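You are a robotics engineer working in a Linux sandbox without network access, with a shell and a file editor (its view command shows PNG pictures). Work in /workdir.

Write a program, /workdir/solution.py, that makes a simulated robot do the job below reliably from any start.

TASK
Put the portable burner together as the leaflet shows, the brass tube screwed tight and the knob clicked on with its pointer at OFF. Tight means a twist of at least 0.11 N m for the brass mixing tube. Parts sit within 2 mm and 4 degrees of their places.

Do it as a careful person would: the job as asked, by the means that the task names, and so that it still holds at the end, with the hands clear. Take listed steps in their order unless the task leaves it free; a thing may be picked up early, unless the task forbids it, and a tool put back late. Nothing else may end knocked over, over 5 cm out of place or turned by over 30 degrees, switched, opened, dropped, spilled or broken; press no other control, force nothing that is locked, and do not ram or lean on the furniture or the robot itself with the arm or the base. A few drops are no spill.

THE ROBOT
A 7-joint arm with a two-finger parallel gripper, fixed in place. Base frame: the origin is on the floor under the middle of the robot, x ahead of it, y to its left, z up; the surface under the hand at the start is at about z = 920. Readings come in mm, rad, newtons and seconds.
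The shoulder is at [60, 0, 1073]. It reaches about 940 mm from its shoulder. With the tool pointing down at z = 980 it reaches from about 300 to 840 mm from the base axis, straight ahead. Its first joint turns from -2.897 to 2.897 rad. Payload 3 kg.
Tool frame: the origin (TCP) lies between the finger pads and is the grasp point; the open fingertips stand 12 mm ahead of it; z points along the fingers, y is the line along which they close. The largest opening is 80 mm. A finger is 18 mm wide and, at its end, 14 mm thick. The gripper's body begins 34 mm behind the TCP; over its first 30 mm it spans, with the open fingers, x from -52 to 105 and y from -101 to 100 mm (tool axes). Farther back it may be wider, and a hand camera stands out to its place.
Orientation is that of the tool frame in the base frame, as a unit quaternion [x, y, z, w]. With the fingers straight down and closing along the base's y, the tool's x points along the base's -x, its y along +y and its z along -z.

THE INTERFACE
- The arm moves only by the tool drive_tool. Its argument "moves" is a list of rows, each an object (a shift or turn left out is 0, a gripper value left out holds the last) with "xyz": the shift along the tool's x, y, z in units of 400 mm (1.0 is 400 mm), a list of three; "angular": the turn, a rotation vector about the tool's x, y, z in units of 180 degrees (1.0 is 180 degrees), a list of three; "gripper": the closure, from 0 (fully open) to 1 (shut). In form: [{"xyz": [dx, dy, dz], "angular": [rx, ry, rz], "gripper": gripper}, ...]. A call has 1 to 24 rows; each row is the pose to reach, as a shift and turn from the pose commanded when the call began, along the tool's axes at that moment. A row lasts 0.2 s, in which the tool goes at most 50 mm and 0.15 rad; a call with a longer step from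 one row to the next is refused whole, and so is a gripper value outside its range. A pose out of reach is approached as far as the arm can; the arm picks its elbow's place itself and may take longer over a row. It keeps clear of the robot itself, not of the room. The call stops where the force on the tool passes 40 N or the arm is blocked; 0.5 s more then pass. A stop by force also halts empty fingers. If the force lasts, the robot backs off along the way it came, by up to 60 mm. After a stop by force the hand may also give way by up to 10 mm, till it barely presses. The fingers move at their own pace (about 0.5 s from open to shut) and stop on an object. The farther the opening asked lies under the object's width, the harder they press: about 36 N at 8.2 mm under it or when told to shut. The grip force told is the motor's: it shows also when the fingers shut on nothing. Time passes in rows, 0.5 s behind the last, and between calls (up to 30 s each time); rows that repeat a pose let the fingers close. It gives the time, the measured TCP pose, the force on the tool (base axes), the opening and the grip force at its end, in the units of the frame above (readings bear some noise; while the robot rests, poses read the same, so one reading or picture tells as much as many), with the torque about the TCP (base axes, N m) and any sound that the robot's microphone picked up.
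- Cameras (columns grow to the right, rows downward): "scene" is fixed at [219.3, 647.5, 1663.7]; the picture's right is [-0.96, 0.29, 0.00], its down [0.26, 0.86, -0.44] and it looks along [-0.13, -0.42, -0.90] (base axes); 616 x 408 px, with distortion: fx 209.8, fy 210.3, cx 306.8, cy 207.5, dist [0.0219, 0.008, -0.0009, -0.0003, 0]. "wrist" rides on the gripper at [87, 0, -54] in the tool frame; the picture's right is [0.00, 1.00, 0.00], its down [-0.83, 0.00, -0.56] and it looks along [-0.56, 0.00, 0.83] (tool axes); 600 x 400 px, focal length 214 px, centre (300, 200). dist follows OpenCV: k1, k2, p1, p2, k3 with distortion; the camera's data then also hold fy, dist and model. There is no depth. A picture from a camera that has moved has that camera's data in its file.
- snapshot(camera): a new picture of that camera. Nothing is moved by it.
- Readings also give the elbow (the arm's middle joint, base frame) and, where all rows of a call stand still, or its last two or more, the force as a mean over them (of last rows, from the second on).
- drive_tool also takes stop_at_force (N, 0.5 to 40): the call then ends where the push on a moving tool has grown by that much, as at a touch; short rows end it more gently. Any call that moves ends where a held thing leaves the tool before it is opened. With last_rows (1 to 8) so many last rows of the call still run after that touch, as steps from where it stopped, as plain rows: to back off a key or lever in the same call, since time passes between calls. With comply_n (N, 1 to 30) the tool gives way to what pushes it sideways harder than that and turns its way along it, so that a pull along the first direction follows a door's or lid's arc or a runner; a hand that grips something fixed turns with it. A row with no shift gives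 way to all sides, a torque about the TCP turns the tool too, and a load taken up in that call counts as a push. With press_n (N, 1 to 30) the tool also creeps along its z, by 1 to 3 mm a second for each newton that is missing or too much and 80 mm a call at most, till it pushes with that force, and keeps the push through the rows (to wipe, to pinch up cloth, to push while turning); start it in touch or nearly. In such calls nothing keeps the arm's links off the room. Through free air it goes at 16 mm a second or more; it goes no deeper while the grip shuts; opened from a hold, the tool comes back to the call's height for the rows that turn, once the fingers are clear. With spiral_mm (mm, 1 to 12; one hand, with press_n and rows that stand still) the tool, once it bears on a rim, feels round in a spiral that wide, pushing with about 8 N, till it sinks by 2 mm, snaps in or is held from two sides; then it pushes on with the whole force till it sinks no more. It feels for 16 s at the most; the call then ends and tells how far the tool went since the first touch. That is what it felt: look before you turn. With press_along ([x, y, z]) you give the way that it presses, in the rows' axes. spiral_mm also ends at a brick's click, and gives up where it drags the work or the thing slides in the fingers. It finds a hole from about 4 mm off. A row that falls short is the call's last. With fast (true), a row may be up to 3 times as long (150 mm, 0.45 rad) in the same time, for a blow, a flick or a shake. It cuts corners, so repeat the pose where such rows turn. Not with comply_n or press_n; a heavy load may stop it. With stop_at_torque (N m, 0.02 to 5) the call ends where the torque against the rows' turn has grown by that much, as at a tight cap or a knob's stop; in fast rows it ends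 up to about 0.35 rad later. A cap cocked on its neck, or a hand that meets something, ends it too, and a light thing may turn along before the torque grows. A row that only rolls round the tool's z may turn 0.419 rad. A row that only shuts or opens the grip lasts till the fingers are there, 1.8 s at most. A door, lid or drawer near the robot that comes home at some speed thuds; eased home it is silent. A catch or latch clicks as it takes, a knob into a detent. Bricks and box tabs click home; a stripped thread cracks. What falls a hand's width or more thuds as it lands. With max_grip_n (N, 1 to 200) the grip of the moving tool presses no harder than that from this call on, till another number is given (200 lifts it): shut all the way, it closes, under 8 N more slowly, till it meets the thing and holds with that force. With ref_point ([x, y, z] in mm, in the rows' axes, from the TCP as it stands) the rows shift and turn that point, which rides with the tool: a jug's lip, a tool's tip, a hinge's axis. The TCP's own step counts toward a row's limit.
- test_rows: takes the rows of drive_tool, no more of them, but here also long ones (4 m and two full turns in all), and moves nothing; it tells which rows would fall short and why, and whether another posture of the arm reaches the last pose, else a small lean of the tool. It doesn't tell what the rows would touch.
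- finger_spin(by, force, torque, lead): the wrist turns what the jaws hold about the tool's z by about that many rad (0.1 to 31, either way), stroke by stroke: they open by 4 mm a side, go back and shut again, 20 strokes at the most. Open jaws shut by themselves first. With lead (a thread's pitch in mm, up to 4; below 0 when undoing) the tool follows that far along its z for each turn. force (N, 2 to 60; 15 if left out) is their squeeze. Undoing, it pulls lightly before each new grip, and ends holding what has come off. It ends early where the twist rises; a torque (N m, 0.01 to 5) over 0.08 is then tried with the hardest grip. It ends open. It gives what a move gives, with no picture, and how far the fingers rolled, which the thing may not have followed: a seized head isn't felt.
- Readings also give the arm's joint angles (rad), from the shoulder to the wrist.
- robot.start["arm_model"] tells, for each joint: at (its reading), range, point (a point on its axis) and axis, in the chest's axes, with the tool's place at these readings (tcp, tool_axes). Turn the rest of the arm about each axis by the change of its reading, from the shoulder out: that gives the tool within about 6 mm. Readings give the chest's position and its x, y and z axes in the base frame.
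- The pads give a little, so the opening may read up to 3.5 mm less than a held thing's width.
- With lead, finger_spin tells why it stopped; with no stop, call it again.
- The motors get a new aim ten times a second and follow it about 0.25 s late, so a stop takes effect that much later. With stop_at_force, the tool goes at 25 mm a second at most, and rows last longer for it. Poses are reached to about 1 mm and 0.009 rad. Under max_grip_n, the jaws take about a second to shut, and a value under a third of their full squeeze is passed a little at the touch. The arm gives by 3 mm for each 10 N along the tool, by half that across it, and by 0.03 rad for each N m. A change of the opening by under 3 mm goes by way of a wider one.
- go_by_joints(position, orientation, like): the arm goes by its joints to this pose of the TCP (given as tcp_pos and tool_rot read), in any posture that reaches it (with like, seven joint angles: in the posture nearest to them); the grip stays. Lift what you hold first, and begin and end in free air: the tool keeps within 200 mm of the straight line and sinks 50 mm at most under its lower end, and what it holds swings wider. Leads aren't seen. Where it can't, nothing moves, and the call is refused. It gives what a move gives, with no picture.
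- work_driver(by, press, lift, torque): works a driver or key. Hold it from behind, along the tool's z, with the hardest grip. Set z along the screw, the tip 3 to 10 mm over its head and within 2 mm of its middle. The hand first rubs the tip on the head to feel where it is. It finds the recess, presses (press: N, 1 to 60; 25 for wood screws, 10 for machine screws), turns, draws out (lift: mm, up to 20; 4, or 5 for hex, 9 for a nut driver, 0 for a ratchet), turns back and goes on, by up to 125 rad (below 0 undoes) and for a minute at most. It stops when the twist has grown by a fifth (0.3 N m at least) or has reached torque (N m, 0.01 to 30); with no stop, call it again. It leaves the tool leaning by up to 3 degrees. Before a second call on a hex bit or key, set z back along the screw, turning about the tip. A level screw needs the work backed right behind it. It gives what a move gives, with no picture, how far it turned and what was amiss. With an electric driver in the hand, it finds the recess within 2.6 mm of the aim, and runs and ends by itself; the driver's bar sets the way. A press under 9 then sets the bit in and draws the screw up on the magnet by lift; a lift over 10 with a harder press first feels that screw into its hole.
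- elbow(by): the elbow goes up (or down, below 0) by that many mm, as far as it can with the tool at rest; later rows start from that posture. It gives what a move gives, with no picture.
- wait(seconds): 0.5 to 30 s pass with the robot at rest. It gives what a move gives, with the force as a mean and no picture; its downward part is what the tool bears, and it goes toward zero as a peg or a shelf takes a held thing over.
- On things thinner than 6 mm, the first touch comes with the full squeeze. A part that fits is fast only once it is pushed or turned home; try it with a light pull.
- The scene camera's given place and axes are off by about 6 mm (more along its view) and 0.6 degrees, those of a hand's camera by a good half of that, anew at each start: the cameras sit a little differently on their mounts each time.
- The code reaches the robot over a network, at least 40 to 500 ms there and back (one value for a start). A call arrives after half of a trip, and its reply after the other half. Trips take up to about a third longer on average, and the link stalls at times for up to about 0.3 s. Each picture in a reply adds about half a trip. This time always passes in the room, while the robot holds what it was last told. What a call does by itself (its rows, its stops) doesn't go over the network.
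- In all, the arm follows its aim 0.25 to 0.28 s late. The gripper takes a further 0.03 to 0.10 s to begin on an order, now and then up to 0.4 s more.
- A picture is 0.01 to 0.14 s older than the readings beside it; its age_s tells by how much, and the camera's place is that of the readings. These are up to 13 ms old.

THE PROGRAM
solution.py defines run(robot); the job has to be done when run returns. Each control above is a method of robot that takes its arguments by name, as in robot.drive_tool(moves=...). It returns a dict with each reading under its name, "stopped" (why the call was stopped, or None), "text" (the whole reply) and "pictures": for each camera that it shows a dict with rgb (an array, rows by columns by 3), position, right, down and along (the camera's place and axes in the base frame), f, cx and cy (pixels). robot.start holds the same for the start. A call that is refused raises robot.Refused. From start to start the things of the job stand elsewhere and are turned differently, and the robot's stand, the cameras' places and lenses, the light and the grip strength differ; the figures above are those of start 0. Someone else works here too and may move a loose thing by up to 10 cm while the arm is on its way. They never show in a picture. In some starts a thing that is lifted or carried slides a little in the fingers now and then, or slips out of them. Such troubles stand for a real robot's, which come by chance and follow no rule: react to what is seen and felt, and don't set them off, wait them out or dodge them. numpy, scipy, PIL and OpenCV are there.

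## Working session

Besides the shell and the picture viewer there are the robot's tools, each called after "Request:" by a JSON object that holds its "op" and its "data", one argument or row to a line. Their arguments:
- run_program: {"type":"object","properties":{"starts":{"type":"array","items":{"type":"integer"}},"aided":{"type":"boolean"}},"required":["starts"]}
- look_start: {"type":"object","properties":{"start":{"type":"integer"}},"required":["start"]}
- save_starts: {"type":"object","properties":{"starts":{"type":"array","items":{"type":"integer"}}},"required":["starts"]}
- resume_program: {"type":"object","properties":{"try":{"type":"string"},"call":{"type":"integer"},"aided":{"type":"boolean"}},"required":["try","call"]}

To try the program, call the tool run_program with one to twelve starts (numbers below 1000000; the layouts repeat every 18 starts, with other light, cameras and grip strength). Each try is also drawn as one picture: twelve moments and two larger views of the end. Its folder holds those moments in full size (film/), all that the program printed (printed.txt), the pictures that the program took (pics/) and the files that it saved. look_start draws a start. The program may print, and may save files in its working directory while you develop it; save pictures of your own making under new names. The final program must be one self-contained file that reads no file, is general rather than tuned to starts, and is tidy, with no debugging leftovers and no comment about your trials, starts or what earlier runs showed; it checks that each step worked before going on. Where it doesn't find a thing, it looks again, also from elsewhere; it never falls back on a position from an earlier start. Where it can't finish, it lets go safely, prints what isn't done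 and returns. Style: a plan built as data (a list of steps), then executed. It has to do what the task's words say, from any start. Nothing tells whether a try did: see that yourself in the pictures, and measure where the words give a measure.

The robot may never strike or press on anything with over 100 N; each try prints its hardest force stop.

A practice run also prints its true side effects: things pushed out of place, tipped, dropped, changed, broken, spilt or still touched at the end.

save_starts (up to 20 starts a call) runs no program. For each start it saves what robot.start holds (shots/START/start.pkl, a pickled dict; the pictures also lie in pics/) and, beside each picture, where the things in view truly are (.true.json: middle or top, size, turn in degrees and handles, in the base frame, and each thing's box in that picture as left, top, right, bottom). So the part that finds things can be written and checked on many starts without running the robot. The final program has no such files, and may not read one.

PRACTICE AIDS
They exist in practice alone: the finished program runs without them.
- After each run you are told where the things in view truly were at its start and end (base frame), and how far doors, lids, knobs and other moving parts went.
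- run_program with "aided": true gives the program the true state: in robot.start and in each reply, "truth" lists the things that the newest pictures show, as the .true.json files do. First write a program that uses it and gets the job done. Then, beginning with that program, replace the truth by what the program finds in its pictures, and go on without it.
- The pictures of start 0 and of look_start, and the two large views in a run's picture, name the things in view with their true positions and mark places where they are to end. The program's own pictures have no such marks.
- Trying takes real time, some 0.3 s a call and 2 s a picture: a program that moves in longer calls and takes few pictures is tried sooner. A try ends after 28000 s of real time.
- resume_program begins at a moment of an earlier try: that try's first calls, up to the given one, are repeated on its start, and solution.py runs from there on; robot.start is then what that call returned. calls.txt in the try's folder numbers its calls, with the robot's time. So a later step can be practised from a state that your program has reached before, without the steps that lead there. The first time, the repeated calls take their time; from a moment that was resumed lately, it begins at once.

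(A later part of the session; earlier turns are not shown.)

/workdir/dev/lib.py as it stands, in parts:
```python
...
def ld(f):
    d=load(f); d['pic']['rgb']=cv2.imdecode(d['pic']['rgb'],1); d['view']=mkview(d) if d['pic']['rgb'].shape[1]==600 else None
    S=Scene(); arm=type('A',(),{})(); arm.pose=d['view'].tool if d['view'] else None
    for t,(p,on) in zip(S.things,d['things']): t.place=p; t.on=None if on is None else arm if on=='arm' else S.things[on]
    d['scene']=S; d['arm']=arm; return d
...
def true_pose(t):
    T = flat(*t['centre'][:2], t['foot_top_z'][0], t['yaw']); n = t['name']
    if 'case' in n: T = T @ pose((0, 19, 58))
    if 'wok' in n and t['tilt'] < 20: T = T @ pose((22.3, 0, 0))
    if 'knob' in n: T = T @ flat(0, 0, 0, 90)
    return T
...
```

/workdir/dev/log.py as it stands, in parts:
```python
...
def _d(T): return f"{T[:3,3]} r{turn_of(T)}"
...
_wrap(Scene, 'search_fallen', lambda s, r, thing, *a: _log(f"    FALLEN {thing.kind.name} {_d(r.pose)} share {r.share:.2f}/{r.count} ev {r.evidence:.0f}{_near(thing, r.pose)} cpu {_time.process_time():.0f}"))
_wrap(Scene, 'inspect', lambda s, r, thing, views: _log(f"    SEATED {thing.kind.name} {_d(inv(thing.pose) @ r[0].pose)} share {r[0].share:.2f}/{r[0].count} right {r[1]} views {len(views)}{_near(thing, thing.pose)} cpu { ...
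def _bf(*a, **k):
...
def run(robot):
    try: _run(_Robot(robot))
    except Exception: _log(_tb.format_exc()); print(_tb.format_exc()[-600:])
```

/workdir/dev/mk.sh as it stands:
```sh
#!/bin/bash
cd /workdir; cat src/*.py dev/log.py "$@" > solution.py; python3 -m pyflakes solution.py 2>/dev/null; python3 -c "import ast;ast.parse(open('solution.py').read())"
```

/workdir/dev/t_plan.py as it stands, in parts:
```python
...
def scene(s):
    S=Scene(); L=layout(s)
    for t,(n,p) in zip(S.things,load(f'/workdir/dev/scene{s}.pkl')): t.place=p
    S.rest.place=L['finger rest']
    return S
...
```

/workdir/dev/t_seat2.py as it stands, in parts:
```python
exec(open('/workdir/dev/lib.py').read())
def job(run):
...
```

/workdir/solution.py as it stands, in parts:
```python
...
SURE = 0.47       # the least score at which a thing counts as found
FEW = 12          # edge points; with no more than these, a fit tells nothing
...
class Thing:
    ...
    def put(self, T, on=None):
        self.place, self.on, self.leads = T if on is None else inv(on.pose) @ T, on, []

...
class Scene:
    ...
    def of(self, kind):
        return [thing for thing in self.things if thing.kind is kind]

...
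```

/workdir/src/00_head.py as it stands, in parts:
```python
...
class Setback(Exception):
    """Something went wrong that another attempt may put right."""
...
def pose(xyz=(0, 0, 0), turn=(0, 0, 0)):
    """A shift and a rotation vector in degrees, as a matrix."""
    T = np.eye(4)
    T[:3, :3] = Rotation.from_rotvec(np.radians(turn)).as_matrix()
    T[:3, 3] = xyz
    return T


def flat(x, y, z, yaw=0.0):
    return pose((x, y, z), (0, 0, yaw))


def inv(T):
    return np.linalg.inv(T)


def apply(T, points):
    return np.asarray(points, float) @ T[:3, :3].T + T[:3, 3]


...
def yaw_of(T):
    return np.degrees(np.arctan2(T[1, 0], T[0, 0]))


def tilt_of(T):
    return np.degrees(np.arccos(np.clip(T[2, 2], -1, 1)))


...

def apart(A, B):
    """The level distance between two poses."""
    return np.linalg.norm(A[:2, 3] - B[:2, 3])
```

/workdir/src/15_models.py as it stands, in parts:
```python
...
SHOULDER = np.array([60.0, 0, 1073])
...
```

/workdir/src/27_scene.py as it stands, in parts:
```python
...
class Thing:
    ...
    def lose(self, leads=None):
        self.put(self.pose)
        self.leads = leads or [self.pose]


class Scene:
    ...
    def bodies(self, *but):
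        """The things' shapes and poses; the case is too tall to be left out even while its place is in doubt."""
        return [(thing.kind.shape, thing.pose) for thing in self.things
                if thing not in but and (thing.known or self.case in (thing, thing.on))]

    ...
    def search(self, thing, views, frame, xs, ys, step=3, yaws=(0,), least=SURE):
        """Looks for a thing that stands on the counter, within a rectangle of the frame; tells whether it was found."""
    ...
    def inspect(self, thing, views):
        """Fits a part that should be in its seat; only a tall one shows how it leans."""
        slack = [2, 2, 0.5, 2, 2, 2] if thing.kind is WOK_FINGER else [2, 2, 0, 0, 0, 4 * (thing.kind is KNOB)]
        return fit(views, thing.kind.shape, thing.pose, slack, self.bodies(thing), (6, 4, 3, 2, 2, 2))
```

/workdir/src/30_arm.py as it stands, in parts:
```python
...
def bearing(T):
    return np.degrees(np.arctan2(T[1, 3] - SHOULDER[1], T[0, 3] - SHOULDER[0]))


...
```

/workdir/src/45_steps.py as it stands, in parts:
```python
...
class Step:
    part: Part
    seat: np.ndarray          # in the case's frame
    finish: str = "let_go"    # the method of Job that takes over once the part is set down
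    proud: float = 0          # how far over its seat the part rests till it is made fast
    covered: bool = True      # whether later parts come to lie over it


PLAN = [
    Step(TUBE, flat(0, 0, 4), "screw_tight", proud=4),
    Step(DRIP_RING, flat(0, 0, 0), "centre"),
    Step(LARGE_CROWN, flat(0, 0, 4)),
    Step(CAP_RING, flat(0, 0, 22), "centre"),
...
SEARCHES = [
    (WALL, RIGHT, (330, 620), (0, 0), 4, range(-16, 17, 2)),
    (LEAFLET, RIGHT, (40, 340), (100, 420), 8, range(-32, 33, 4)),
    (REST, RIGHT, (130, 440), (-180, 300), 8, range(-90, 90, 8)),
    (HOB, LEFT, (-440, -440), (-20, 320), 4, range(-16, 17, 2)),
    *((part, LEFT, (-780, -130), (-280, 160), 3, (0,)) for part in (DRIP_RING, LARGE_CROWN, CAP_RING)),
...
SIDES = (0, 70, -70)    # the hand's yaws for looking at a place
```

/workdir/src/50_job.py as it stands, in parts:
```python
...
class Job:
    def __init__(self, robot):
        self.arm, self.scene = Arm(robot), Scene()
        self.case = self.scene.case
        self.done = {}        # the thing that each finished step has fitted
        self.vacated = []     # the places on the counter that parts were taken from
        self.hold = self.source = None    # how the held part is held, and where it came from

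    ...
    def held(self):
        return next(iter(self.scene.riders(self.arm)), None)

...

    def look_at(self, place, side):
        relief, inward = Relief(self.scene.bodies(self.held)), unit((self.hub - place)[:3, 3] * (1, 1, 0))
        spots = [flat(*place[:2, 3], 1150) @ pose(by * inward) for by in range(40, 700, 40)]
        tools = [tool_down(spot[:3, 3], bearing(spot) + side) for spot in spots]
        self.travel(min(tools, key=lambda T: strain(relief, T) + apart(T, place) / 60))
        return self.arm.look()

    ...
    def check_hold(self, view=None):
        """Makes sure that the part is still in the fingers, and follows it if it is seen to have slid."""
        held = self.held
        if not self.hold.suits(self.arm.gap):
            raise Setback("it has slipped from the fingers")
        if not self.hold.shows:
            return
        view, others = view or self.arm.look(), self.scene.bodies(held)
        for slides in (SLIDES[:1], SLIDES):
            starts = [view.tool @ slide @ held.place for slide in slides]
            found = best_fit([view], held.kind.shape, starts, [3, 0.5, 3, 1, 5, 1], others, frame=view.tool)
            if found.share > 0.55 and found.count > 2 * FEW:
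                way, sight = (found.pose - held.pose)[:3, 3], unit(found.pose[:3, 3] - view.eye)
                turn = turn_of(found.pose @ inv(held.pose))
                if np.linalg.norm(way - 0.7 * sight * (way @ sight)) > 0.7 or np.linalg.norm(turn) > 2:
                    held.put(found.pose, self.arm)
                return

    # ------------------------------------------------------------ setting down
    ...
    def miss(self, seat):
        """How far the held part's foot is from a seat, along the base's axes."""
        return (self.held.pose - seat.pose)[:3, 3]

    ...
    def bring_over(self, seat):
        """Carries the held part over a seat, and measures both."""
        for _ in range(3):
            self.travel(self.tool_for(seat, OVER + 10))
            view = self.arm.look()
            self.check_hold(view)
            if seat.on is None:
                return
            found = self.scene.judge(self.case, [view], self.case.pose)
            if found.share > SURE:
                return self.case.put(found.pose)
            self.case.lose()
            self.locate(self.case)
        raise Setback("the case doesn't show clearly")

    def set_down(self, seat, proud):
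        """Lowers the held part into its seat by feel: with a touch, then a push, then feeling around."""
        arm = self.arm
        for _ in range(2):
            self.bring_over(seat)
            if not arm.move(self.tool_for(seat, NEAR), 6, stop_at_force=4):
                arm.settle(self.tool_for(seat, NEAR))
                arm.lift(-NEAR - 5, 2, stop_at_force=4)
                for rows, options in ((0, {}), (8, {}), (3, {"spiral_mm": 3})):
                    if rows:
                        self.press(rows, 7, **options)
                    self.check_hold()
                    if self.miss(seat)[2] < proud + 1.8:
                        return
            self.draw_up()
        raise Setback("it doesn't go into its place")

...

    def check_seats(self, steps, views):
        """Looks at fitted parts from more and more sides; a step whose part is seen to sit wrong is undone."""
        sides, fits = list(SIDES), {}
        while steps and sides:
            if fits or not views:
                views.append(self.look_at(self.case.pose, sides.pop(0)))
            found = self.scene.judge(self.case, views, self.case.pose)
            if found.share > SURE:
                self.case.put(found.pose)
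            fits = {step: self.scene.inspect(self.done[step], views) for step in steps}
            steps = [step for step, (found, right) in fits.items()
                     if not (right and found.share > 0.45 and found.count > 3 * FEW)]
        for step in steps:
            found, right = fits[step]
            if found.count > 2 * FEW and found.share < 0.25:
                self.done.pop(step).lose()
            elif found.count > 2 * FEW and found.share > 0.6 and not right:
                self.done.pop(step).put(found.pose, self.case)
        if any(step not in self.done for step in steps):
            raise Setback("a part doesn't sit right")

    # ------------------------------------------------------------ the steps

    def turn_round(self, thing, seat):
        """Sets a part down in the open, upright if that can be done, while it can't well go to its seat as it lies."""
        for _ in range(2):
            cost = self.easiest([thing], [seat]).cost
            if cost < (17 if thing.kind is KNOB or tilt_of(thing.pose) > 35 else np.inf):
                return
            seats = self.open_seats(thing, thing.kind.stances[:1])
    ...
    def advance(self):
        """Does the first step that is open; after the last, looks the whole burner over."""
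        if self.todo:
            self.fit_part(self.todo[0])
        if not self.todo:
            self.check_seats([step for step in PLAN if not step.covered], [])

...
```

```bash
cd /workdir && python3 - <<'E'
def sub(f,a,b):
    s=open(f).read(); assert s.count(a)==1,(f,a,s.count(a)); open(f,'w').write(s.replace(a,b))
def between(f,a,b,new):
    s=open(f).read(); i=s.index(a); j=s.index(b,i); open(f,'w').write(s[:i]+new+s[j:])
J='src/50_job.py'
sub('src/45_steps.py','''    covered: bool = True      # whether later parts come to lie over it
''','''    covered: bool = True      # whether later parts come to lie over it

    def accepts(self, off):
        """Whether the part sits right with this pose in its seat's frame; one with play has to be nearer."""
        turned = len(self.part.turns) == 1 and abs(yaw_of(off)) > 3.5
        return np.hypot(*off[:2, 3]) < (1.4 if self.finish == "centre" else 2) and tilt_of(off) < 3 and not turned
''')
sub(J,'''        self.vacated = [] ''','''        self.amiss = []       # a step for each time that its part was seen to sit wrong
        self.vacated = [] ''')
between(J,'    def check_seats(','    # ------------------------------------------------------------ the steps','''    def check_seats(self, steps, views, least=1):
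        """Looks at fitted parts, if in doubt from more sides; a step whose part is seen to sit wrong is undone."""
        sides, doubtful = list(SIDES), dict.fromkeys(steps)
        while doubtful and sides:
            while len(views) < least:
                views.append(self.look_at(self.case.pose, sides.pop(0)))
            least += 1
            self.refit_case(views)
            fits = {step: self.scene.inspect(self.done[step], views) for step in doubtful}
            doubtful = {step: found for step, found in fits.items() if found.share < 0.4 or found.count < 3 * FEW
                        or not step.accepts(inv(self.done[step].pose) @ found.pose)}
        for step, found in doubtful.items():
            if found.count < 3 * FEW or 0.3 < found.share < 0.4:
                continue
            self.amiss.append(step)
            if self.amiss.count(step) > 2 or step.proud and found.share > 0.3:
                print(f"The {step.part.name} may not sit right.")
            elif found.share > 0.3:
                self.done.pop(step).put(found.pose, self.case)
            else:
                self.done.pop(step).lose()
        if any(step not in self.done for step in steps):
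            raise Setback("a part doesn't sit right")

''')
sub(J,'''            if seat.on is None:
                return
            found = self.scene.judge(self.case, [view], self.case.pose)
            if found.share > SURE:
                return self.case.put(found.pose)
''','''            if seat.on is None or self.refit_case([view]):
                return
''')
sub(J,'''    def look_at(self, place, side):''','''    def refit_case(self, views):
        """Follows the case if it has been nudged; tells whether it shows about where it was."""
        found = self.scene.judge(self.case, views, self.case.pose)
        if found.share > SURE:
            self.case.put(found.pose)
        return found.share > SURE

    def look_at(self, place, side):''')
sub(J,'if not step.covered], [])','if not step.covered], [], least=2)')
sub(J,'''        for _ in range(3):
            off = self.miss(seat) * (1, 1, 0)
            if np.linalg.norm(off) < 0.7:
''','''        for bound in np.linspace(0.7, 1.1, 7):
            off = self.miss(seat) * (1, 1, 0)
            if np.linalg.norm(off) < bound:
''')
sub(J,'''                for rows, options in ((0, {}), (8, {}), (3, {"spiral_mm": 3})):
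''','''                for rows, options, bound in ((0, {}, 1.8), (8, {}, 1.8), (3, {"spiral_mm": 3}, 3.5)):
''')
sub(J,'proud + 1.8:','proud + bound:')
sub(J,'''                    held.put(found.pose, self.arm)
                return
''','''                    swing = bearing_in(found.pose, view.tool) - bearing_in(held.pose, view.tool)
                    held.put(found.pose @ flat(0, 0, 0, swing * (len(held.kind.turns) > 1)), self.arm)
                return
''')
sub('src/00_head.py','''def apart(A, B):''','''def bearing_in(A, B):
    """The way from pose A to pose B, about A's z."""
    x, y, _ = apply(inv(A), B[:3, 3])
    return np.degrees(np.arctan2(y, x))


def apart(A, B):''')
sub('src/30_arm.py','''    return np.degrees(np.arctan2(T[1, 3] - SHOULDER[1], T[0, 3] - SHOULDER[0]))''','''    return bearing_in(pose(SHOULDER), T)''')
sub('dev/log.py','''{_d(inv(thing.pose) @ r[0].pose)} share {r[0].share:.2f}/{r[0].count} right {r[1]} views''','''{_d(inv(thing.pose) @ r.pose)} share {r.share:.2f}/{r.count} views''')
E
export OMP_NUM_THREADS=1 OPENBLAS_NUM_THREADS=1; cat > dev/t_find.py <<'E'
exec(open('/workdir/dev/lib.py').read())
import collections
def job(run):
    fs=sorted(glob.glob(run+'/snap*')); fs=[f for f in fs[:16] if 'survey' in f.split('_')[-1].split('-')[0] or 'look-survey' in f]
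    D=[ld(f) for f in fs[-3:]]; V=dict(zip(('right','side','left'),[d['view'] for d in D])); S=Scene(); S.case.put(D[-1]['scene'].case.pose); out=[]
    tr={u['name']:true_pose(u) for d in D for u in d['truth']}
    for kind,names,*where in SEARCHES:
        t=S.of(kind)[0]; L=[]; j=Scene.judge
        lk=likeness
        def judge(s,th,views,T,sl):
            r=j(s,th,views,T,sl); sure=0.6*r.share+0.4*lk(views,th.kind.shape,r.pose,s.bodies(th)) if isinstance(kind,Part) else r.share
            L.append((r.pose,sure,M[len(L)])); return r
        M=[]
        def pk(*a):
            r=PK(*a); M[:]=[m for m,T in r]; return r
        globals()['peaks']=pk; S.judge=lambda *a: judge(S,*a)
        ok=S.search(t,[V[n] for n in names],S.case.pose,*where); T=tr.get(kind.name)
        good=[l[1:] for l in L if T is None or apart(l[0],T)<4]; bad=[l[1:] for l in L if T is not None and apart(l[0],T)>=8]
        out.append((kind.name,run[-11:],ok and (T is None or apart(t.pose,T)<4),*max(good,key=lambda l:l[0]*l[1],default=(0,0)),*max(bad,key=lambda l:l[0]*l[1],default=(0,0))))
    return out
PK=peaks
from multiprocessing import Pool
with Pool(2) as p: R=sum(p.map(job,sorted(glob.glob('/workdir/runs/01[89]*')),1),[])
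for kind,*_ in SEARCHES:
    r=[x for x in R if x[0]==kind.name]; w=sorted(r,key=lambda x:x[3]*x[4]-x[5]*x[6])[:2]
    print(f"{kind.name:19s} miss {[x[1] for x in r if not x[2]]} min sure {min(x[3] for x in r):.2f} match {min(x[4] for x in r):.2f}; false sure {max(x[5] for x in r):.2f} match {max(x[6] for x in r):.2f} worst",' '.join(f"{x[1]}:[{x[3]:.2f} {x[4]:.2f} v {x[5]:.2f} {x[6]:.2f}]" for x in w))
E
time python3 dev/t_find.py
```

```text
Still running in the background as job /tmp/bash_jobs.1000/5bb83f1a6491 (pid 6250).
```

```bash
cat /tmp/bash_jobs.1000/5bb83f1a6491/stdout /tmp/bash_jobs.1000/5bb83f1a6491/stderr | cut -c1-260
```

```text
wall                miss ['018_start36', '018_start39', '018_start40', '018_start41', '018_start43', '018_start44', '018_start45', '018_start48', '018_start49', '018_start50', '018_start51', '018_start53'] min sure 0.00 match 0.39; false sure 0.00 match 0.00 w
leaflet             miss [] min sure 0.52 match 0.50; false sure 0.00 match 0.00 worst 018_start36:[0.52 0.53 v 0.00 0.00] 018_start41:[0.63 0.50 v 0.00 0.00]
finger rest         miss ['018_start36', '018_start39', '018_start40', '018_start43', '018_start44', '018_start45', '018_start49', '018_start50', '018_start51'] min sure 0.00 match 0.00; false sure 0.53 match 0.53 worst 018_start36:[0.00 0.00 v 0.49 0.48] 018_
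hob                 miss ['018_start36', '018_start39', '018_start40', '018_start41', '018_start43', '018_start45', '018_start50', '018_start51', '018_start53'] min sure 0.25 match 0.25; false sure 0.00 match 0.00 worst 018_start39:[0.25 0.31 v 0.00 0.00] 018_
drip ring           miss ['018_start36', '018_start39', '018_start40', '018_start41', '018_start44', '018_start45', '018_start48', '018_start49', '018_start50', '018_start51'] min sure 0.00 match 0.00; false sure 0.71 match 0.58 worst 018_start48:[0.00 0.00 v 
large burner crown  miss ['018_start36', '018_start39', '018_start40', '018_start41', '018_start43', '018_start44', '018_start45', '018_start48', '018_start49', '018_start51', '018_start53'] min sure 0.00 match 0.00; false sure 0.61 match 0.57 worst 018_start4
cap ring            miss ['018_start36', '018_start39', '018_start40', '018_start41', '018_start43', '018_start44', '018_start45', '018_start48', '018_start49', '018_start50', '018_start51', '018_start53'] min sure 0.00 match 0.00; false sure 0.73 match 0.56 w
small burner crown  miss ['018_start36', '018_start39', '018_start40', '018_start41', '018_start44', '018_start45', '018_start50', '018_start51', '018_start53'] min sure 0.00 match 0.00; false sure 0.94 match 0.69 worst 018_start39:[0.00 0.00 v 0.94 0.53] 018_
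brass mixing tube   miss ['018_start36', '018_start39', '018_start40', '018_start44', '018_start48', '018_start51', '018_start53'] min sure 0.00 match 0.00; false sure 0.81 match 0.48 worst 018_start48:[0.00 0.00 v 0.81 0.48] 018_start51:[0.00 0.00 v 0.70 0.46
gas knob            miss ['018_start36', '018_start39', '018_start40', '018_start44', '018_start45', '018_start50', '018_start51', '018_start53'] min sure 0.00 match 0.00; false sure 0.86 match 0.74 worst 018_start44:[0.00 0.00 v 0.80 0.69] 018_start51:[0.00 0
small burner cap    miss ['018_start36', '018_start39', '018_start40', '018_start43', '018_start44', '018_start45', '018_start48', '018_start50', '018_start51'] min sure 0.00 match 0.00; false sure 0.98 match 0.63 worst 018_start44:[0.00 0.00 v 0.83 0.63] 018_

real	12m27.894s
user	23m43.526s
sys	0m21.061s
```

```bash
cd /workdir && sed -i "s/V=dict(zip(('right','side','left'),/V=dict(zip(('right','side','left') if '018_' not in run else ('left','right','side'),/" dev/t_find.py && export OMP_NUM_THREADS=1 OPENBLAS_NUM_THREADS=1 && (nohup python3 dev/t_find.py > /tmp/t_find.out 2>&1 &) ; dev/mk.sh
```

```text
(no output)
```

Request:
{"op": "run_program", "data": {
  "starts": [8,41,50,58,59,60,61,62,64,66,67,71],
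  "aided": true
}}

```text
start 8: the program ran to its end; ended at 563 s after 142 calls; force stops 0; side effects: none; picture: runs/020_start8/film.png
truly, at the start (base frame, mm): portable burner case middle [574.0, 56.0, 957.0], turned -94.0 degrees; drip ring middle [495.0, 278.0, 928.0], turned -90.0 degrees; large burner crown middle [551.0, 438.0, 932.0], turned 10.0 degrees; cap ring middle [465.0, 570.0, 927.0], turned 92.0 degrees; small burner crown middle [692.0, -121.0, 934.0], turned 99.0 degrees; small burner cap middle [472.0, -338.0, 927.0], turned 88.0 degrees; wok support finger middle [575.0, -169.0, 974.0], turned 92.0 degrees; wok support finger middle [629.0, -167.0, 974.0], turned 92.0 degrees; wok support finger middle [579.0, -280.0, 974.0], turned -88.0 degrees; wok support finger middle [633.0, -278.0, 974.0], turned -88.0 degrees; brass mixing tube middle [514.0, -168.0, 934.0], turned -115.0 degrees; gas knob middle [425.0, -242.0, 931.0], turned -79.0 degrees; finger rest middle [604.0, -224.0, 932.0], turned -88.0 degrees
truly, at the end (base frame, mm): portable burner case middle [574.0, 56.0, 957.0], turned -94.0 degrees; drip ring middle [593.0, 54.0, 986.0], turned -121.0 degrees; large burner crown middle [593.0, 55.0, 994.0], turned -26.0 degrees; cap ring middle [591.0, 59.0, 1013.0], turned 38.0 degrees; wok support finger middle [575.0, -169.0, 974.0], turned 92.0 degrees; wok support finger middle [629.0, -167.0, 974.0], turned 92.0 degrees; wok support finger middle [579.0, -280.0, 974.0], turned -88.0 degrees; wok support finger middle [633.0, -278.0, 974.0], turned -88.0 degrees; brass mixing tube middle [593.0, 55.0, 996.0], turned -86.0 degrees
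Trying again: stopped in row 1: the held thing left the tool.
Trying again: stopped in row 17: the held thing left the tool.
Trying again: there is no room for the hand.
Trying again: there is no room for the hand.
Trying again: there is no room for the hand.
Trying again: there is no room for the hand.
Trying again: there is no room for the hand.
Trying again: there is no room for the hand.
Trying again: there is no room for the hand.
Stopped: too many attempts have failed. Not fitted: cap ring, small burner crown, small burner cap, wok support finger, wok support finger, wok support finger, wok support finger, gas knob.

start 41: the program ran to its end; ended at 746 s after 268 calls; force stops 0; side effects: none; picture: runs/020_start41/film.png
truly, at the start (base frame, mm): portable burner case middle [601.0, 0.0, 957.0], turned -90.0 degrees; drip ring middle [547.0, 224.0, 928.0], turned -98.0 degrees; large burner crown middle [560.0, 399.0, 932.0], turned -76.0 degrees; cap ring middle [619.0, 545.0, 927.0], turned 145.0 degrees; small burner crown middle [609.0, -344.0, 934.0], turned -76.0 degrees; small burner cap middle [595.0, -208.0, 927.0], turned -105.0 degrees; wok support finger middle [732.0, -211.0, 974.0], turned 83.0 degrees; wok support finger middle [785.0, -217.0, 974.0], turned 83.0 degrees; wok support finger middle [719.0, -321.0, 974.0], turned -97.0 degrees; wok support finger middle [773.0, -327.0, 974.0], turned -97.0 degrees; brass mixing tube middle [483.0, -180.0, 934.0], turned -135.0 degrees; gas knob middle [662.0, -281.0, 931.0], turned 3.0 degrees
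truly, at the end (base frame, mm): portable burner case middle [600.0, 0.0, 957.0], turned -90.0 degrees; drip ring middle [619.0, 0.0, 986.0], turned -108.0 degrees; large burner crown middle [620.0, 0.0, 994.0], turned -111.0 degrees; cap ring middle [619.0, 0.0, 1007.0], turned 114.0 degrees; small burner crown middle [620.0, 0.0, 1012.0], turned -46.0 degrees; small burner cap middle [620.0, 0.0, 1028.0], turned -126.0 degrees; wok support finger middle [563.0, 56.0, 1020.0], turned 135.0 degrees; wok support finger middle [675.0, -57.0, 1020.0], turned -45.0 degrees; wok support finger middle [563.0, -57.0, 1020.0], turned -135.0 degrees; wok support finger middle [676.0, 56.0, 1020.0], turned 45.0 degrees; gas knob middle [501.0, 0.0, 991.0], turned -91.0 degrees; finger rest middle [752.0, -269.0, 932.0], turned -97.0 degrees
Trying again: stopped in row 5: the held thing left the tool.
The burner is put together.

start 50: the program ran to its end; ended at 1212 s after 470 calls; force stops 0; side effects: none; picture: runs/020_start50/film.png
truly, at the start (base frame, mm): portable burner case middle [451.0, 0.0, 957.0], turned -90.0 degrees; drip ring middle [365.0, 244.0, 928.0], turned -9.0 degrees; large burner crown middle [386.0, 429.0, 932.0], turned -105.0 degrees; cap ring middle [432.0, 593.0, 927.0], turned 5.0 degrees; small burner crown middle [337.0, -256.0, 934.0], turned 168.0 degrees; small burner cap middle [442.0, -173.0, 927.0], turned 110.0 degrees; wok support finger middle [538.0, -244.0, 974.0], turned 116.0 degrees; wok support finger middle [586.0, -220.0, 974.0], turned 116.0 degrees; wok support finger middle [587.0, -343.0, 974.0], turned -64.0 degrees; wok support finger middle [636.0, -319.0, 974.0], turned -64.0 degrees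; brass mixing tube middle [366.0, -162.0, 934.0], turned -13.0 degrees; gas knob middle [407.0, -330.0, 931.0], turned -84.0 degrees; left pan support middle [783.0, 300.0, 951.0], turned -90.0 degrees
truly, at the end (base frame, mm): portable burner case middle [451.0, 0.0, 957.0], turned -90.0 degrees; drip ring middle [470.0, -1.0, 986.0], turned -34.0 degrees; large burner crown middle [470.0, 0.0, 994.0], turned -160.0 degrees; cap ring middle [469.0, 0.0, 1007.0], turned -51.0 degrees; small burner crown middle [470.0, 0.0, 1012.0], turned -147.0 degrees; small burner cap middle [470.0, 0.0, 1028.0], turned 40.0 degrees; wok support finger middle [413.0, -57.0, 1020.0], turned -135.0 degrees; wok support finger middle [413.0, 57.0, 1020.0], turned 135.0 degrees; wok support finger middle [386.0, 430.0, 924.0], turned 180.0 degrees; gas knob middle [407.0, -330.0, 931.0], turned -84.0 degrees
Trying again: it doesn't go into its place.
Trying again: stopped in row 12: the held thing left the tool.
Trying again: there is no room for the hand.
Trying again: there is no room for the hand.
Trying again: there is no room for the hand.
Trying again: stopped in row 5: the held thing left the tool.
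Trying again: the fingers didn't close on it.
Trying again: there is no room for the hand.
Stopped: too many attempts have failed. Not fitted: wok support finger, gas knob.

start 58: the program ran to its end; ended at 747 s after 290 calls; force stops 0; side effects: none; picture: runs/020_start58/film.png
truly, at the start (base frame, mm): portable burner case middle [446.0, 456.0, 957.0], turned -45.0 degrees; drip ring middle [294.0, 618.0, 928.0], turned -38.0 degrees; large burner crown middle [110.0, 667.0, 932.0], turned -37.0 degrees; cap ring middle [91.0, 833.0, 927.0], turned -143.0 degrees; small burner crown middle [650.0, 512.0, 934.0], turned -151.0 degrees; small burner cap middle [739.0, 149.0, 927.0], turned -156.0 degrees; wok support finger middle [623.0, 349.0, 974.0], turned 116.0 degrees; wok support finger middle [672.0, 373.0, 974.0], turned 116.0 degrees; wok support finger middle [673.0, 249.0, 974.0], turned -64.0 degrees; wok support finger middle [721.0, 274.0, 974.0], turned -64.0 degrees; brass mixing tube middle [524.0, 249.0, 934.0], turned -156.0 degrees; gas knob middle [676.0, 118.0, 931.0], turned 138.0 degrees
truly, at the end (base frame, mm): portable burner case middle [445.0, 455.0, 957.0], turned -45.0 degrees; drip ring middle [459.0, 469.0, 986.0], turned -48.0 degrees; large burner crown middle [458.0, 469.0, 994.0], turned -76.0 degrees; cap ring middle [457.0, 468.0, 1007.0], turned -177.0 degrees; small burner crown middle [458.0, 469.0, 1012.0], turned 83.0 degrees; small burner cap middle [459.0, 469.0, 1028.0], turned -36.0 degrees; wok support finger middle [538.0, 469.0, 1020.0], turned 0.0 degrees; wok support finger middle [459.0, 548.0, 1020.0], turned 90.0 degrees; wok support finger middle [378.0, 469.0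, 1020.0], turned 180.0 degrees; wok support finger middle [458.0, 390.0, 1020.0], turned -90.0 degrees; gas knob middle [374.0, 386.0, 991.0], turned -45.0 degrees; finger rest middle [672.0, 311.0, 932.0], turned -64.0 degrees
Trying again: the case doesn't fit its pictures.
The burner is put together.

start 59: the program ran to its end; ended at 763 s after 311 calls; force stops 0; side effects: none; picture: runs/020_start59/film.png
truly, at the start (base frame, mm): portable burner case middle [601.0, 0.0, 957.0], turned -90.0 degrees; drip ring middle [547.0, 225.0, 928.0], turned -98.0 degrees; large burner crown middle [559.0, 399.0, 932.0], turned -76.0 degrees; cap ring middle [619.0, 545.0, 927.0], turned 145.0 degrees; small burner crown middle [610.0, -344.0, 934.0], turned -76.0 degrees; small burner cap middle [595.0, -208.0, 927.0], turned -105.0 degrees; wok support finger middle [732.0, -211.0, 974.0], turned 83.0 degrees; wok support finger middle [786.0, -217.0, 974.0], turned 83.0 degrees; wok support finger middle [719.0, -321.0, 974.0], turned -97.0 degrees; wok support finger middle [773.0, -327.0, 974.0], turned -97.0 degrees; brass mixing tube middle [483.0, -180.0, 934.0], turned -135.0 degrees; gas knob middle [662.0, -281.0, 931.0], turned 3.0 degrees
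truly, at the end (base frame, mm): portable burner case middle [601.0, 0.0, 957.0], turned -90.0 degrees; drip ring middle [621.0, 1.0, 986.0], turned -109.0 degrees; large burner crown middle [620.0, 0.0, 994.0], turned -112.0 degrees; cap ring middle [620.0, 0.0, 1007.0], turned 99.0 degrees; small burner crown middle [620.0, -1.0, 1012.0], turned -45.0 degrees; small burner cap middle [621.0, 0.0, 1028.0], turned -130.0 degrees; wok support finger middle [564.0, 56.0, 1020.0], turned 135.0 degrees; wok support finger middle [675.0, -56.0, 1020.0], turned -45.0 degrees; wok support finger middle [564.0, -56.0, 1020.0], turned -135.0 degrees; wok support finger middle [676.0, 55.0, 1020.0], turned 45.0 degrees; gas knob middle [502.0, 0.0, 991.0], turned -91.0 degrees; finger rest middle [752.0, -269.0, 932.0], turned -97.0 degrees
Trying again: it has slipped from the fingers.
The burner is put together.

start 60: the program ran to its end; ended at 738 s after 250 calls; force stops 0; side effects: none; picture: runs/020_start60/film.png
truly, at the start (base frame, mm): portable burner case middle [581.0, 44.0, 957.0], turned -92.0 degrees; drip ring middle [508.0, 276.0, 928.0], turned -87.0 degrees; large burner crown middle [545.0, 438.0, 932.0], turned 150.0 degrees; cap ring middle [565.0, 653.0, 927.0], turned -104.0 degrees; small burner crown middle [558.0, -363.0, 934.0], turned -11.0 degrees; small burner cap middle [763.0, -261.0, 927.0], turned 153.0 degrees; wok support finger middle [611.0, -156.0, 974.0], turned 87.0 degrees; wok support finger middle [664.0, -159.0, 974.0], turned 87.0 degrees; wok support finger middle [606.0, -267.0, 974.0], turned -93.0 degrees; wok support finger middle [660.0, -270.0, 974.0], turned -93.0 degrees; brass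 mixing tube middle [458.0, -123.0, 934.0], turned 131.0 degrees; gas knob middle [529.0, -261.0, 931.0], turned -24.0 degrees; finger rest middle [635.0, -213.0, 932.0], turned -93.0 degrees
truly, at the end (base frame, mm): portable burner case middle [581.0, 44.0, 957.0], turned -92.0 degrees; drip ring middle [599.0, 43.0, 986.0], turned -108.0 degrees; large burner crown middle [599.0, 43.0, 994.0], turned 116.0 degrees; cap ring middle [599.0, 43.0, 1007.0], turned -145.0 degrees; small burner crown middle [599.0, 43.0, 1012.0], turned 123.0 degrees; small burner cap middle [599.0, 42.0, 1028.0], turned 148.0 degrees; wok support finger middle [659.0, 97.0, 1020.0], turned 43.0 degrees; wok support finger middle [654.0, -16.0, 1020.0], turned -47.0 degrees; wok support finger middle [546.0, 102.0, 1020.0], turned 133.0 degrees; wok support finger middle [541.0, -11.0, 1020.0], turned -137.0 degrees; gas knob middle [482.0, 48.0, 991.0], turned -91.0 degrees; finger rest middle [635.0, -213.0, 932.0], turned -92.0 degrees
The burner is put together.

start 61: the program ran to its end; ended at 672 s after 272 calls; force stops 0; side effects: none; picture: runs/020_start61/film.png
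truly, at the start (base frame, mm): portable burner case middle [520.0, -4.0, 957.0], turned -88.0 degrees; drip ring middle [457.0, 233.0, 928.0], turned -14.0 degrees; large burner crown middle [400.0, 410.0, 932.0], turned -12.0 degrees; cap ring middle [478.0, 558.0, 927.0], turned -150.0 degrees; small burner crown middle [698.0, -82.0, 934.0], turned 155.0 degrees; small burner cap middle [704.0, -298.0, 927.0], turned -62.0 degrees; wok support finger middle [517.0, -203.0, 974.0], turned 102.0 degrees; wok support finger middle [570.0, -192.0, 974.0], turned 102.0 degrees; wok support finger middle [541.0, -312.0, 974.0], turned -78.0 degrees; wok support finger middle [593.0, -300.0, 974.0], turned -78.0 degrees; brass mixing tube middle [461.0, -187.0, 934.0], turned -100.0 degrees; gas knob middle [448.0, -277.0, 931.0], turned 123.0 degrees
truly, at the end (base frame, mm): portable burner case middle [520.0, -3.0, 957.0], turned -88.0 degrees; drip ring middle [539.0, -3.0, 986.0], turned -59.0 degrees; large burner crown middle [539.0, -2.0, 994.0], turned -64.0 degrees; cap ring middle [539.0, -2.0, 1007.0], turned 154.0 degrees; small burner crown middle [539.0, -3.0, 1012.0], turned -176.0 degrees; small burner cap middle [540.0, -4.0, 1028.0], turned 8.0 degrees; wok support finger middle [593.0, 56.0, 1020.0], turned 47.0 degrees; wok support finger middle [597.0, -57.0, 1020.0], turned -43.0 degrees; wok support finger middle [481.0, 52.0, 1020.0], turned 137.0 degrees; wok support finger middle [485.0, -61.0, 1020.0], turned -133.0 degrees; gas knob middle [421.0, -6.0, 991.0], turned -87.0 degrees; finger rest middle [555.0, -252.0, 932.0], turned -78.0 degrees; portable burner leaflet middle [854.0, -201.0, 1053.0], turned -89.0 degrees
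The burner is put together.

start 62: the program ran to its end; ended at 720 s after 298 calls; force stops 0; side effects: none; picture: runs/020_start62/film.png
truly, at the start (base frame, mm): portable burner case middle [574.0, 56.0, 957.0], turned -94.0 degrees; drip ring middle [495.0, 278.0, 928.0], turned -90.0 degrees; large burner crown middle [551.0, 438.0, 932.0], turned 10.0 degrees; cap ring middle [465.0, 570.0, 927.0], turned 92.0 degrees; small burner crown middle [692.0, -121.0, 934.0], turned 99.0 degrees; small burner cap middle [472.0, -338.0, 927.0], turned 88.0 degrees; wok support finger middle [575.0, -169.0, 974.0], turned 92.0 degrees; wok support finger middle [629.0, -167.0, 974.0], turned 92.0 degrees; wok support finger middle [579.0, -280.0, 974.0], turned -88.0 degrees; wok support finger middle [633.0, -278.0, 974.0], turned -88.0 degrees; brass mixing tube middle [514.0, -168.0, 934.0], turned -115.0 degrees; gas knob middle [425.0, -242.0, 931.0], turned -79.0 degrees
truly, at the end (base frame, mm): portable burner case middle [574.0, 56.0, 957.0], turned -94.0 degrees; drip ring middle [593.0, 56.0, 986.0], turned -110.0 degrees; large burner crown middle [593.0, 55.0, 994.0], turned -25.0 degrees; cap ring middle [594.0, 54.0, 1007.0], turned 41.0 degrees; small burner crown middle [592.0, 55.0, 1012.0], turned 163.0 degrees; small burner cap middle [592.0, 55.0, 1028.0], turned -122.0 degrees; wok support finger middle [652.0, 108.0, 1020.0], turned 41.0 degrees; wok support finger middle [645.0, -4.0, 1020.0], turned -49.0 degrees; wok support finger middle [541.0, 115.0, 1020.0], turned 131.0 degrees; wok support finger middle [533.0, 3.0, 1020.0], turned -139.0 degrees; gas knob middle [475.0, 63.0, 991.0], turned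 -94.0 degrees; finger rest middle [604.0, -224.0, 932.0], turned -88.0 degrees; portable burner leaflet middle [905.0, -147.0, 1053.0], turned -99.0 degrees
Trying again: stopped in row 1: the held thing left the tool.
The burner is put together.

start 64: the program ran to its end; ended at 679 s after 246 calls; force stops 0; side effects: none; picture: runs/020_start64/film.png
truly, at the start (base frame, mm): portable burner case middle [436.0, 386.0, 957.0], turned -45.0 degrees; drip ring middle [199.0, 468.0, 928.0], turned -46.0 degrees; large burner crown middle [100.0, 627.0, 932.0], turned 157.0 degrees; cap ring middle [-8.0, 748.0, 927.0], turned 44.0 degrees; small burner crown middle [562.0, 86.0, 934.0], turned 90.0 degrees; small burner cap middle [688.0, 60.0, 927.0], turned 122.0 degrees; wok support finger middle [630.0, 302.0, 974.0], turned 106.0 degrees; wok support finger middle [682.0, 317.0, 974.0], turned 106.0 degrees; wok support finger middle [661.0, 195.0, 974.0], turned -74.0 degrees; wok support finger middle [713.0, 210.0, 974.0], turned -74.0 degrees; brass mixing tube middle [574.0, 172.0, 934.0], turned 26.0 degrees; gas knob middle [619.0, 48.0, 931.0], turned 134.0 degrees; finger rest middle [671.0, 256.0, 932.0], turned -74.0 degrees
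truly, at the end (base frame, mm): portable burner case middle [436.0, 386.0, 957.0], turned -45.0 degrees; drip ring middle [449.0, 399.0, 986.0], turned -61.0 degrees; large burner crown middle [449.0, 399.0, 994.0], turned 117.0 degrees; cap ring middle [449.0, 400.0, 1007.0], turned 0.0 degrees; small burner crown middle [449.0, 400.0, 1012.0], turned 161.0 degrees; small burner cap middle [449.0, 399.0, 1028.0], turned -128.0 degrees; wok support finger middle [529.0, 400.0, 1020.0], turned 0.0 degrees; wok support finger middle [448.0, 480.0, 1020.0], turned 91.0 degrees; wok support finger middle [450.0, 320.0, 1020.0], turned -90.0 degrees; wok support finger middle [370.0, 399.0, 1020.0], turned -179.0 degrees; gas knob middle [366.0, 316.0, 991.0], turned -45.0 degrees; finger rest middle [671.0, 256.0, 932.0], turned -74.0 degrees; portable burner leaflet middle [771.0, 467.0, 1053.0], turned -47.0 degrees
Trying again: stopped in row 10: the held thing left the tool.
The burner is put together.

start 66: the program ran to its end; ended at 676 s after 246 calls; force stops 0; side effects: none; picture: runs/020_start66/film.png
truly, at the start (base frame, mm): portable burner case middle [441.0, 377.0, 957.0], turned -45.0 degrees; drip ring middle [221.0, 473.0, 928.0], turned -46.0 degrees; large burner crown middle [117.0, 592.0, 932.0], turned 20.0 degrees; cap ring middle [18.0, 717.0, 927.0], turned -15.0 degrees; small burner crown middle [614.0, 35.0, 934.0], turned -89.0 degrees; small burner cap middle [698.0, 143.0, 927.0], turned 137.0 degrees; wok support finger middle [670.0, 286.0, 974.0], turned 137.0 degrees; wok support finger middle [707.0, 325.0, 974.0], turned 137.0 degrees; wok support finger middle [751.0, 210.0, 974.0], turned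 -43.0 degrees; wok support finger middle [788.0, 249.0, 974.0], turned -43.0 degrees; brass mixing tube middle [572.0, 245.0, 934.0], turned -91.0 degrees; gas knob middle [650.0, 89.0, 931.0], turned 57.0 degrees
truly, at the end (base frame, mm): portable burner case middle [441.0, 377.0, 957.0], turned -45.0 degrees; drip ring middle [455.0, 391.0, 986.0], turned -61.0 degrees; large burner crown middle [454.0, 391.0, 994.0], turned -10.0 degrees; cap ring middle [454.0, 390.0, 1007.0], turned -60.0 degrees; small burner crown middle [454.0, 390.0, 1012.0], turned -89.0 degrees; small burner cap middle [455.0, 390.0, 1028.0], turned 167.0 degrees; wok support finger middle [454.0, 311.0, 1020.0], turned -90.0 degrees; wok support finger middle [374.0, 390.0, 1020.0], turned 180.0 degrees; wok support finger middle [534.0, 390.0, 1020.0], turned 0.0 degrees; wok support finger middle [454.0, 470.0, 1020.0], turned 90.0 degrees; gas knob middle [371.0, 307.0, 991.0], turned -44.0 degrees; finger rest middle [729.0, 267.0, 932.0], turned -43.0 degrees; portable burner leaflet middle [832.0, 475.0, 1053.0], turned -46.0 degrees
Trying again: it is not where it was.
The burner is put together.

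start 67: the program ran to its end; ended at 688 s after 278 calls; force stops 0; side effects: none; picture: runs/020_start67/film.png
truly, at the start (base frame, mm): portable burner case middle [587.0, -11.0, 957.0], turned -94.0 degrees; drip ring middle [482.0, 244.0, 928.0], turned -1.0 degrees; large burner crown middle [501.0, 409.0, 932.0], turned -124.0 degrees; cap ring middle [478.0, 618.0, 927.0], turned -96.0 degrees; small burner crown middle [702.0, -264.0, 934.0], turned 26.0 degrees; small burner cap middle [687.0, -404.0, 927.0], turned -33.0 degrees; wok support finger middle [541.0, -209.0, 974.0], turned 94.0 degrees; wok support finger middle [594.0, -205.0, 974.0], turned 94.0 degrees; wok support finger middle [549.0, -319.0, 974.0], turned -86.0 degrees; wok support finger middle [603.0, -315.0, 974.0], turned -86.0 degrees; brass mixing tube middle [429.0, -180.0, 934.0], turned -112.0 degrees; gas knob middle [461.0, -333.0, 931.0], turned -126.0 degrees
truly, at the end (base frame, mm): portable burner case middle [587.0, -10.0, 957.0], turned -94.0 degrees; drip ring middle [606.0, -12.0, 986.0], turned -20.0 degrees; large burner crown middle [605.0, -12.0, 994.0], turned -167.0 degrees; cap ring middle [606.0, -11.0, 1007.0], turned -152.0 degrees; small burner crown middle [607.0, -12.0, 1012.0], turned -91.0 degrees; small burner cap middle [607.0, -12.0, 1028.0], turned 108.0 degrees; wok support finger middle [666.0, 41.0, 1020.0], turned 41.0 degrees; wok support finger middle [659.0, -72.0, 1020.0], turned -49.0 degrees; wok support finger middle [554.0, 48.0, 1020.0], turned 131.0 degrees; wok support finger middle [547.0, -64.0, 1020.0], turned -139.0 degrees; gas knob middle [488.0, -3.0, 991.0], turned -94.0 degrees; finger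 rest middle [572.0, -262.0, 932.0], turned -86.0 degrees; portable burner leaflet middle [943.0, -220.0, 1053.0], turned -108.0 degrees
Trying again: it is not where it was.
The burner is put together.

start 71: the program ran to its end; ended at 656 s after 250 calls; force stops 0; side effects: none; picture: runs/020_start71/film.png
truly, at the start (base frame, mm): portable burner case middle [492.0, -103.0, 957.0], turned -86.0 degrees; drip ring middle [451.0, 137.0, 928.0], turned -87.0 degrees; large burner crown middle [467.0, 314.0, 932.0], turned -124.0 degrees; cap ring middle [408.0, 467.0, 927.0], turned -67.0 degrees; small burner crown middle [403.0, -352.0, 934.0], turned 47.0 degrees; small burner cap middle [731.0, -449.0, 927.0], turned -138.0 degrees; wok support finger middle [541.0, -332.0, 974.0], turned 95.0 degrees; wok support finger middle [595.0, -328.0, 974.0], turned 95.0 degrees; wok support finger middle [551.0, -443.0, 974.0], turned -85.0 degrees; wok support finger middle [604.0, -438.0, 974.0], turned -85.0 degrees; brass mixing tube middle [392.0, -288.0, 934.0], turned 62.0 degrees; gas knob middle [474.0, -480.0, 931.0], turned -83.0 degrees; finger rest middle [573.0, -385.0, 932.0], turned -85.0 degrees
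truly, at the end (base frame, mm): portable burner case middle [492.0, -102.0, 957.0], turned -86.0 degrees; drip ring middle [511.0, -101.0, 986.0], turned -122.0 degrees; large burner crown middle [511.0, -102.0, 994.0], turned -174.0 degrees; cap ring middle [511.0, -102.0, 1007.0], turned -131.0 degrees; small burner crown middle [511.0, -101.0, 1012.0], turned 81.0 degrees; small burner cap middle [510.0, -101.0, 1028.0], turned -73.0 degrees; wok support finger middle [459.0, -161.0, 1020.0], turned -131.0 degrees; wok support finger middle [451.0, -49.0, 1020.0], turned 139.0 degrees; wok support finger middle [571.0, -154.0, 1020.0], turned -41.0 degrees; wok support finger middle [563.0, -42.0, 1020.0], turned 49.0 degrees; gas knob middle [393.0, -109.0, 991.0], turned -88.0 degrees; finger rest middle [573.0, -385.0, 932.0], turned -85.0 degrees
The burner is put together.
```

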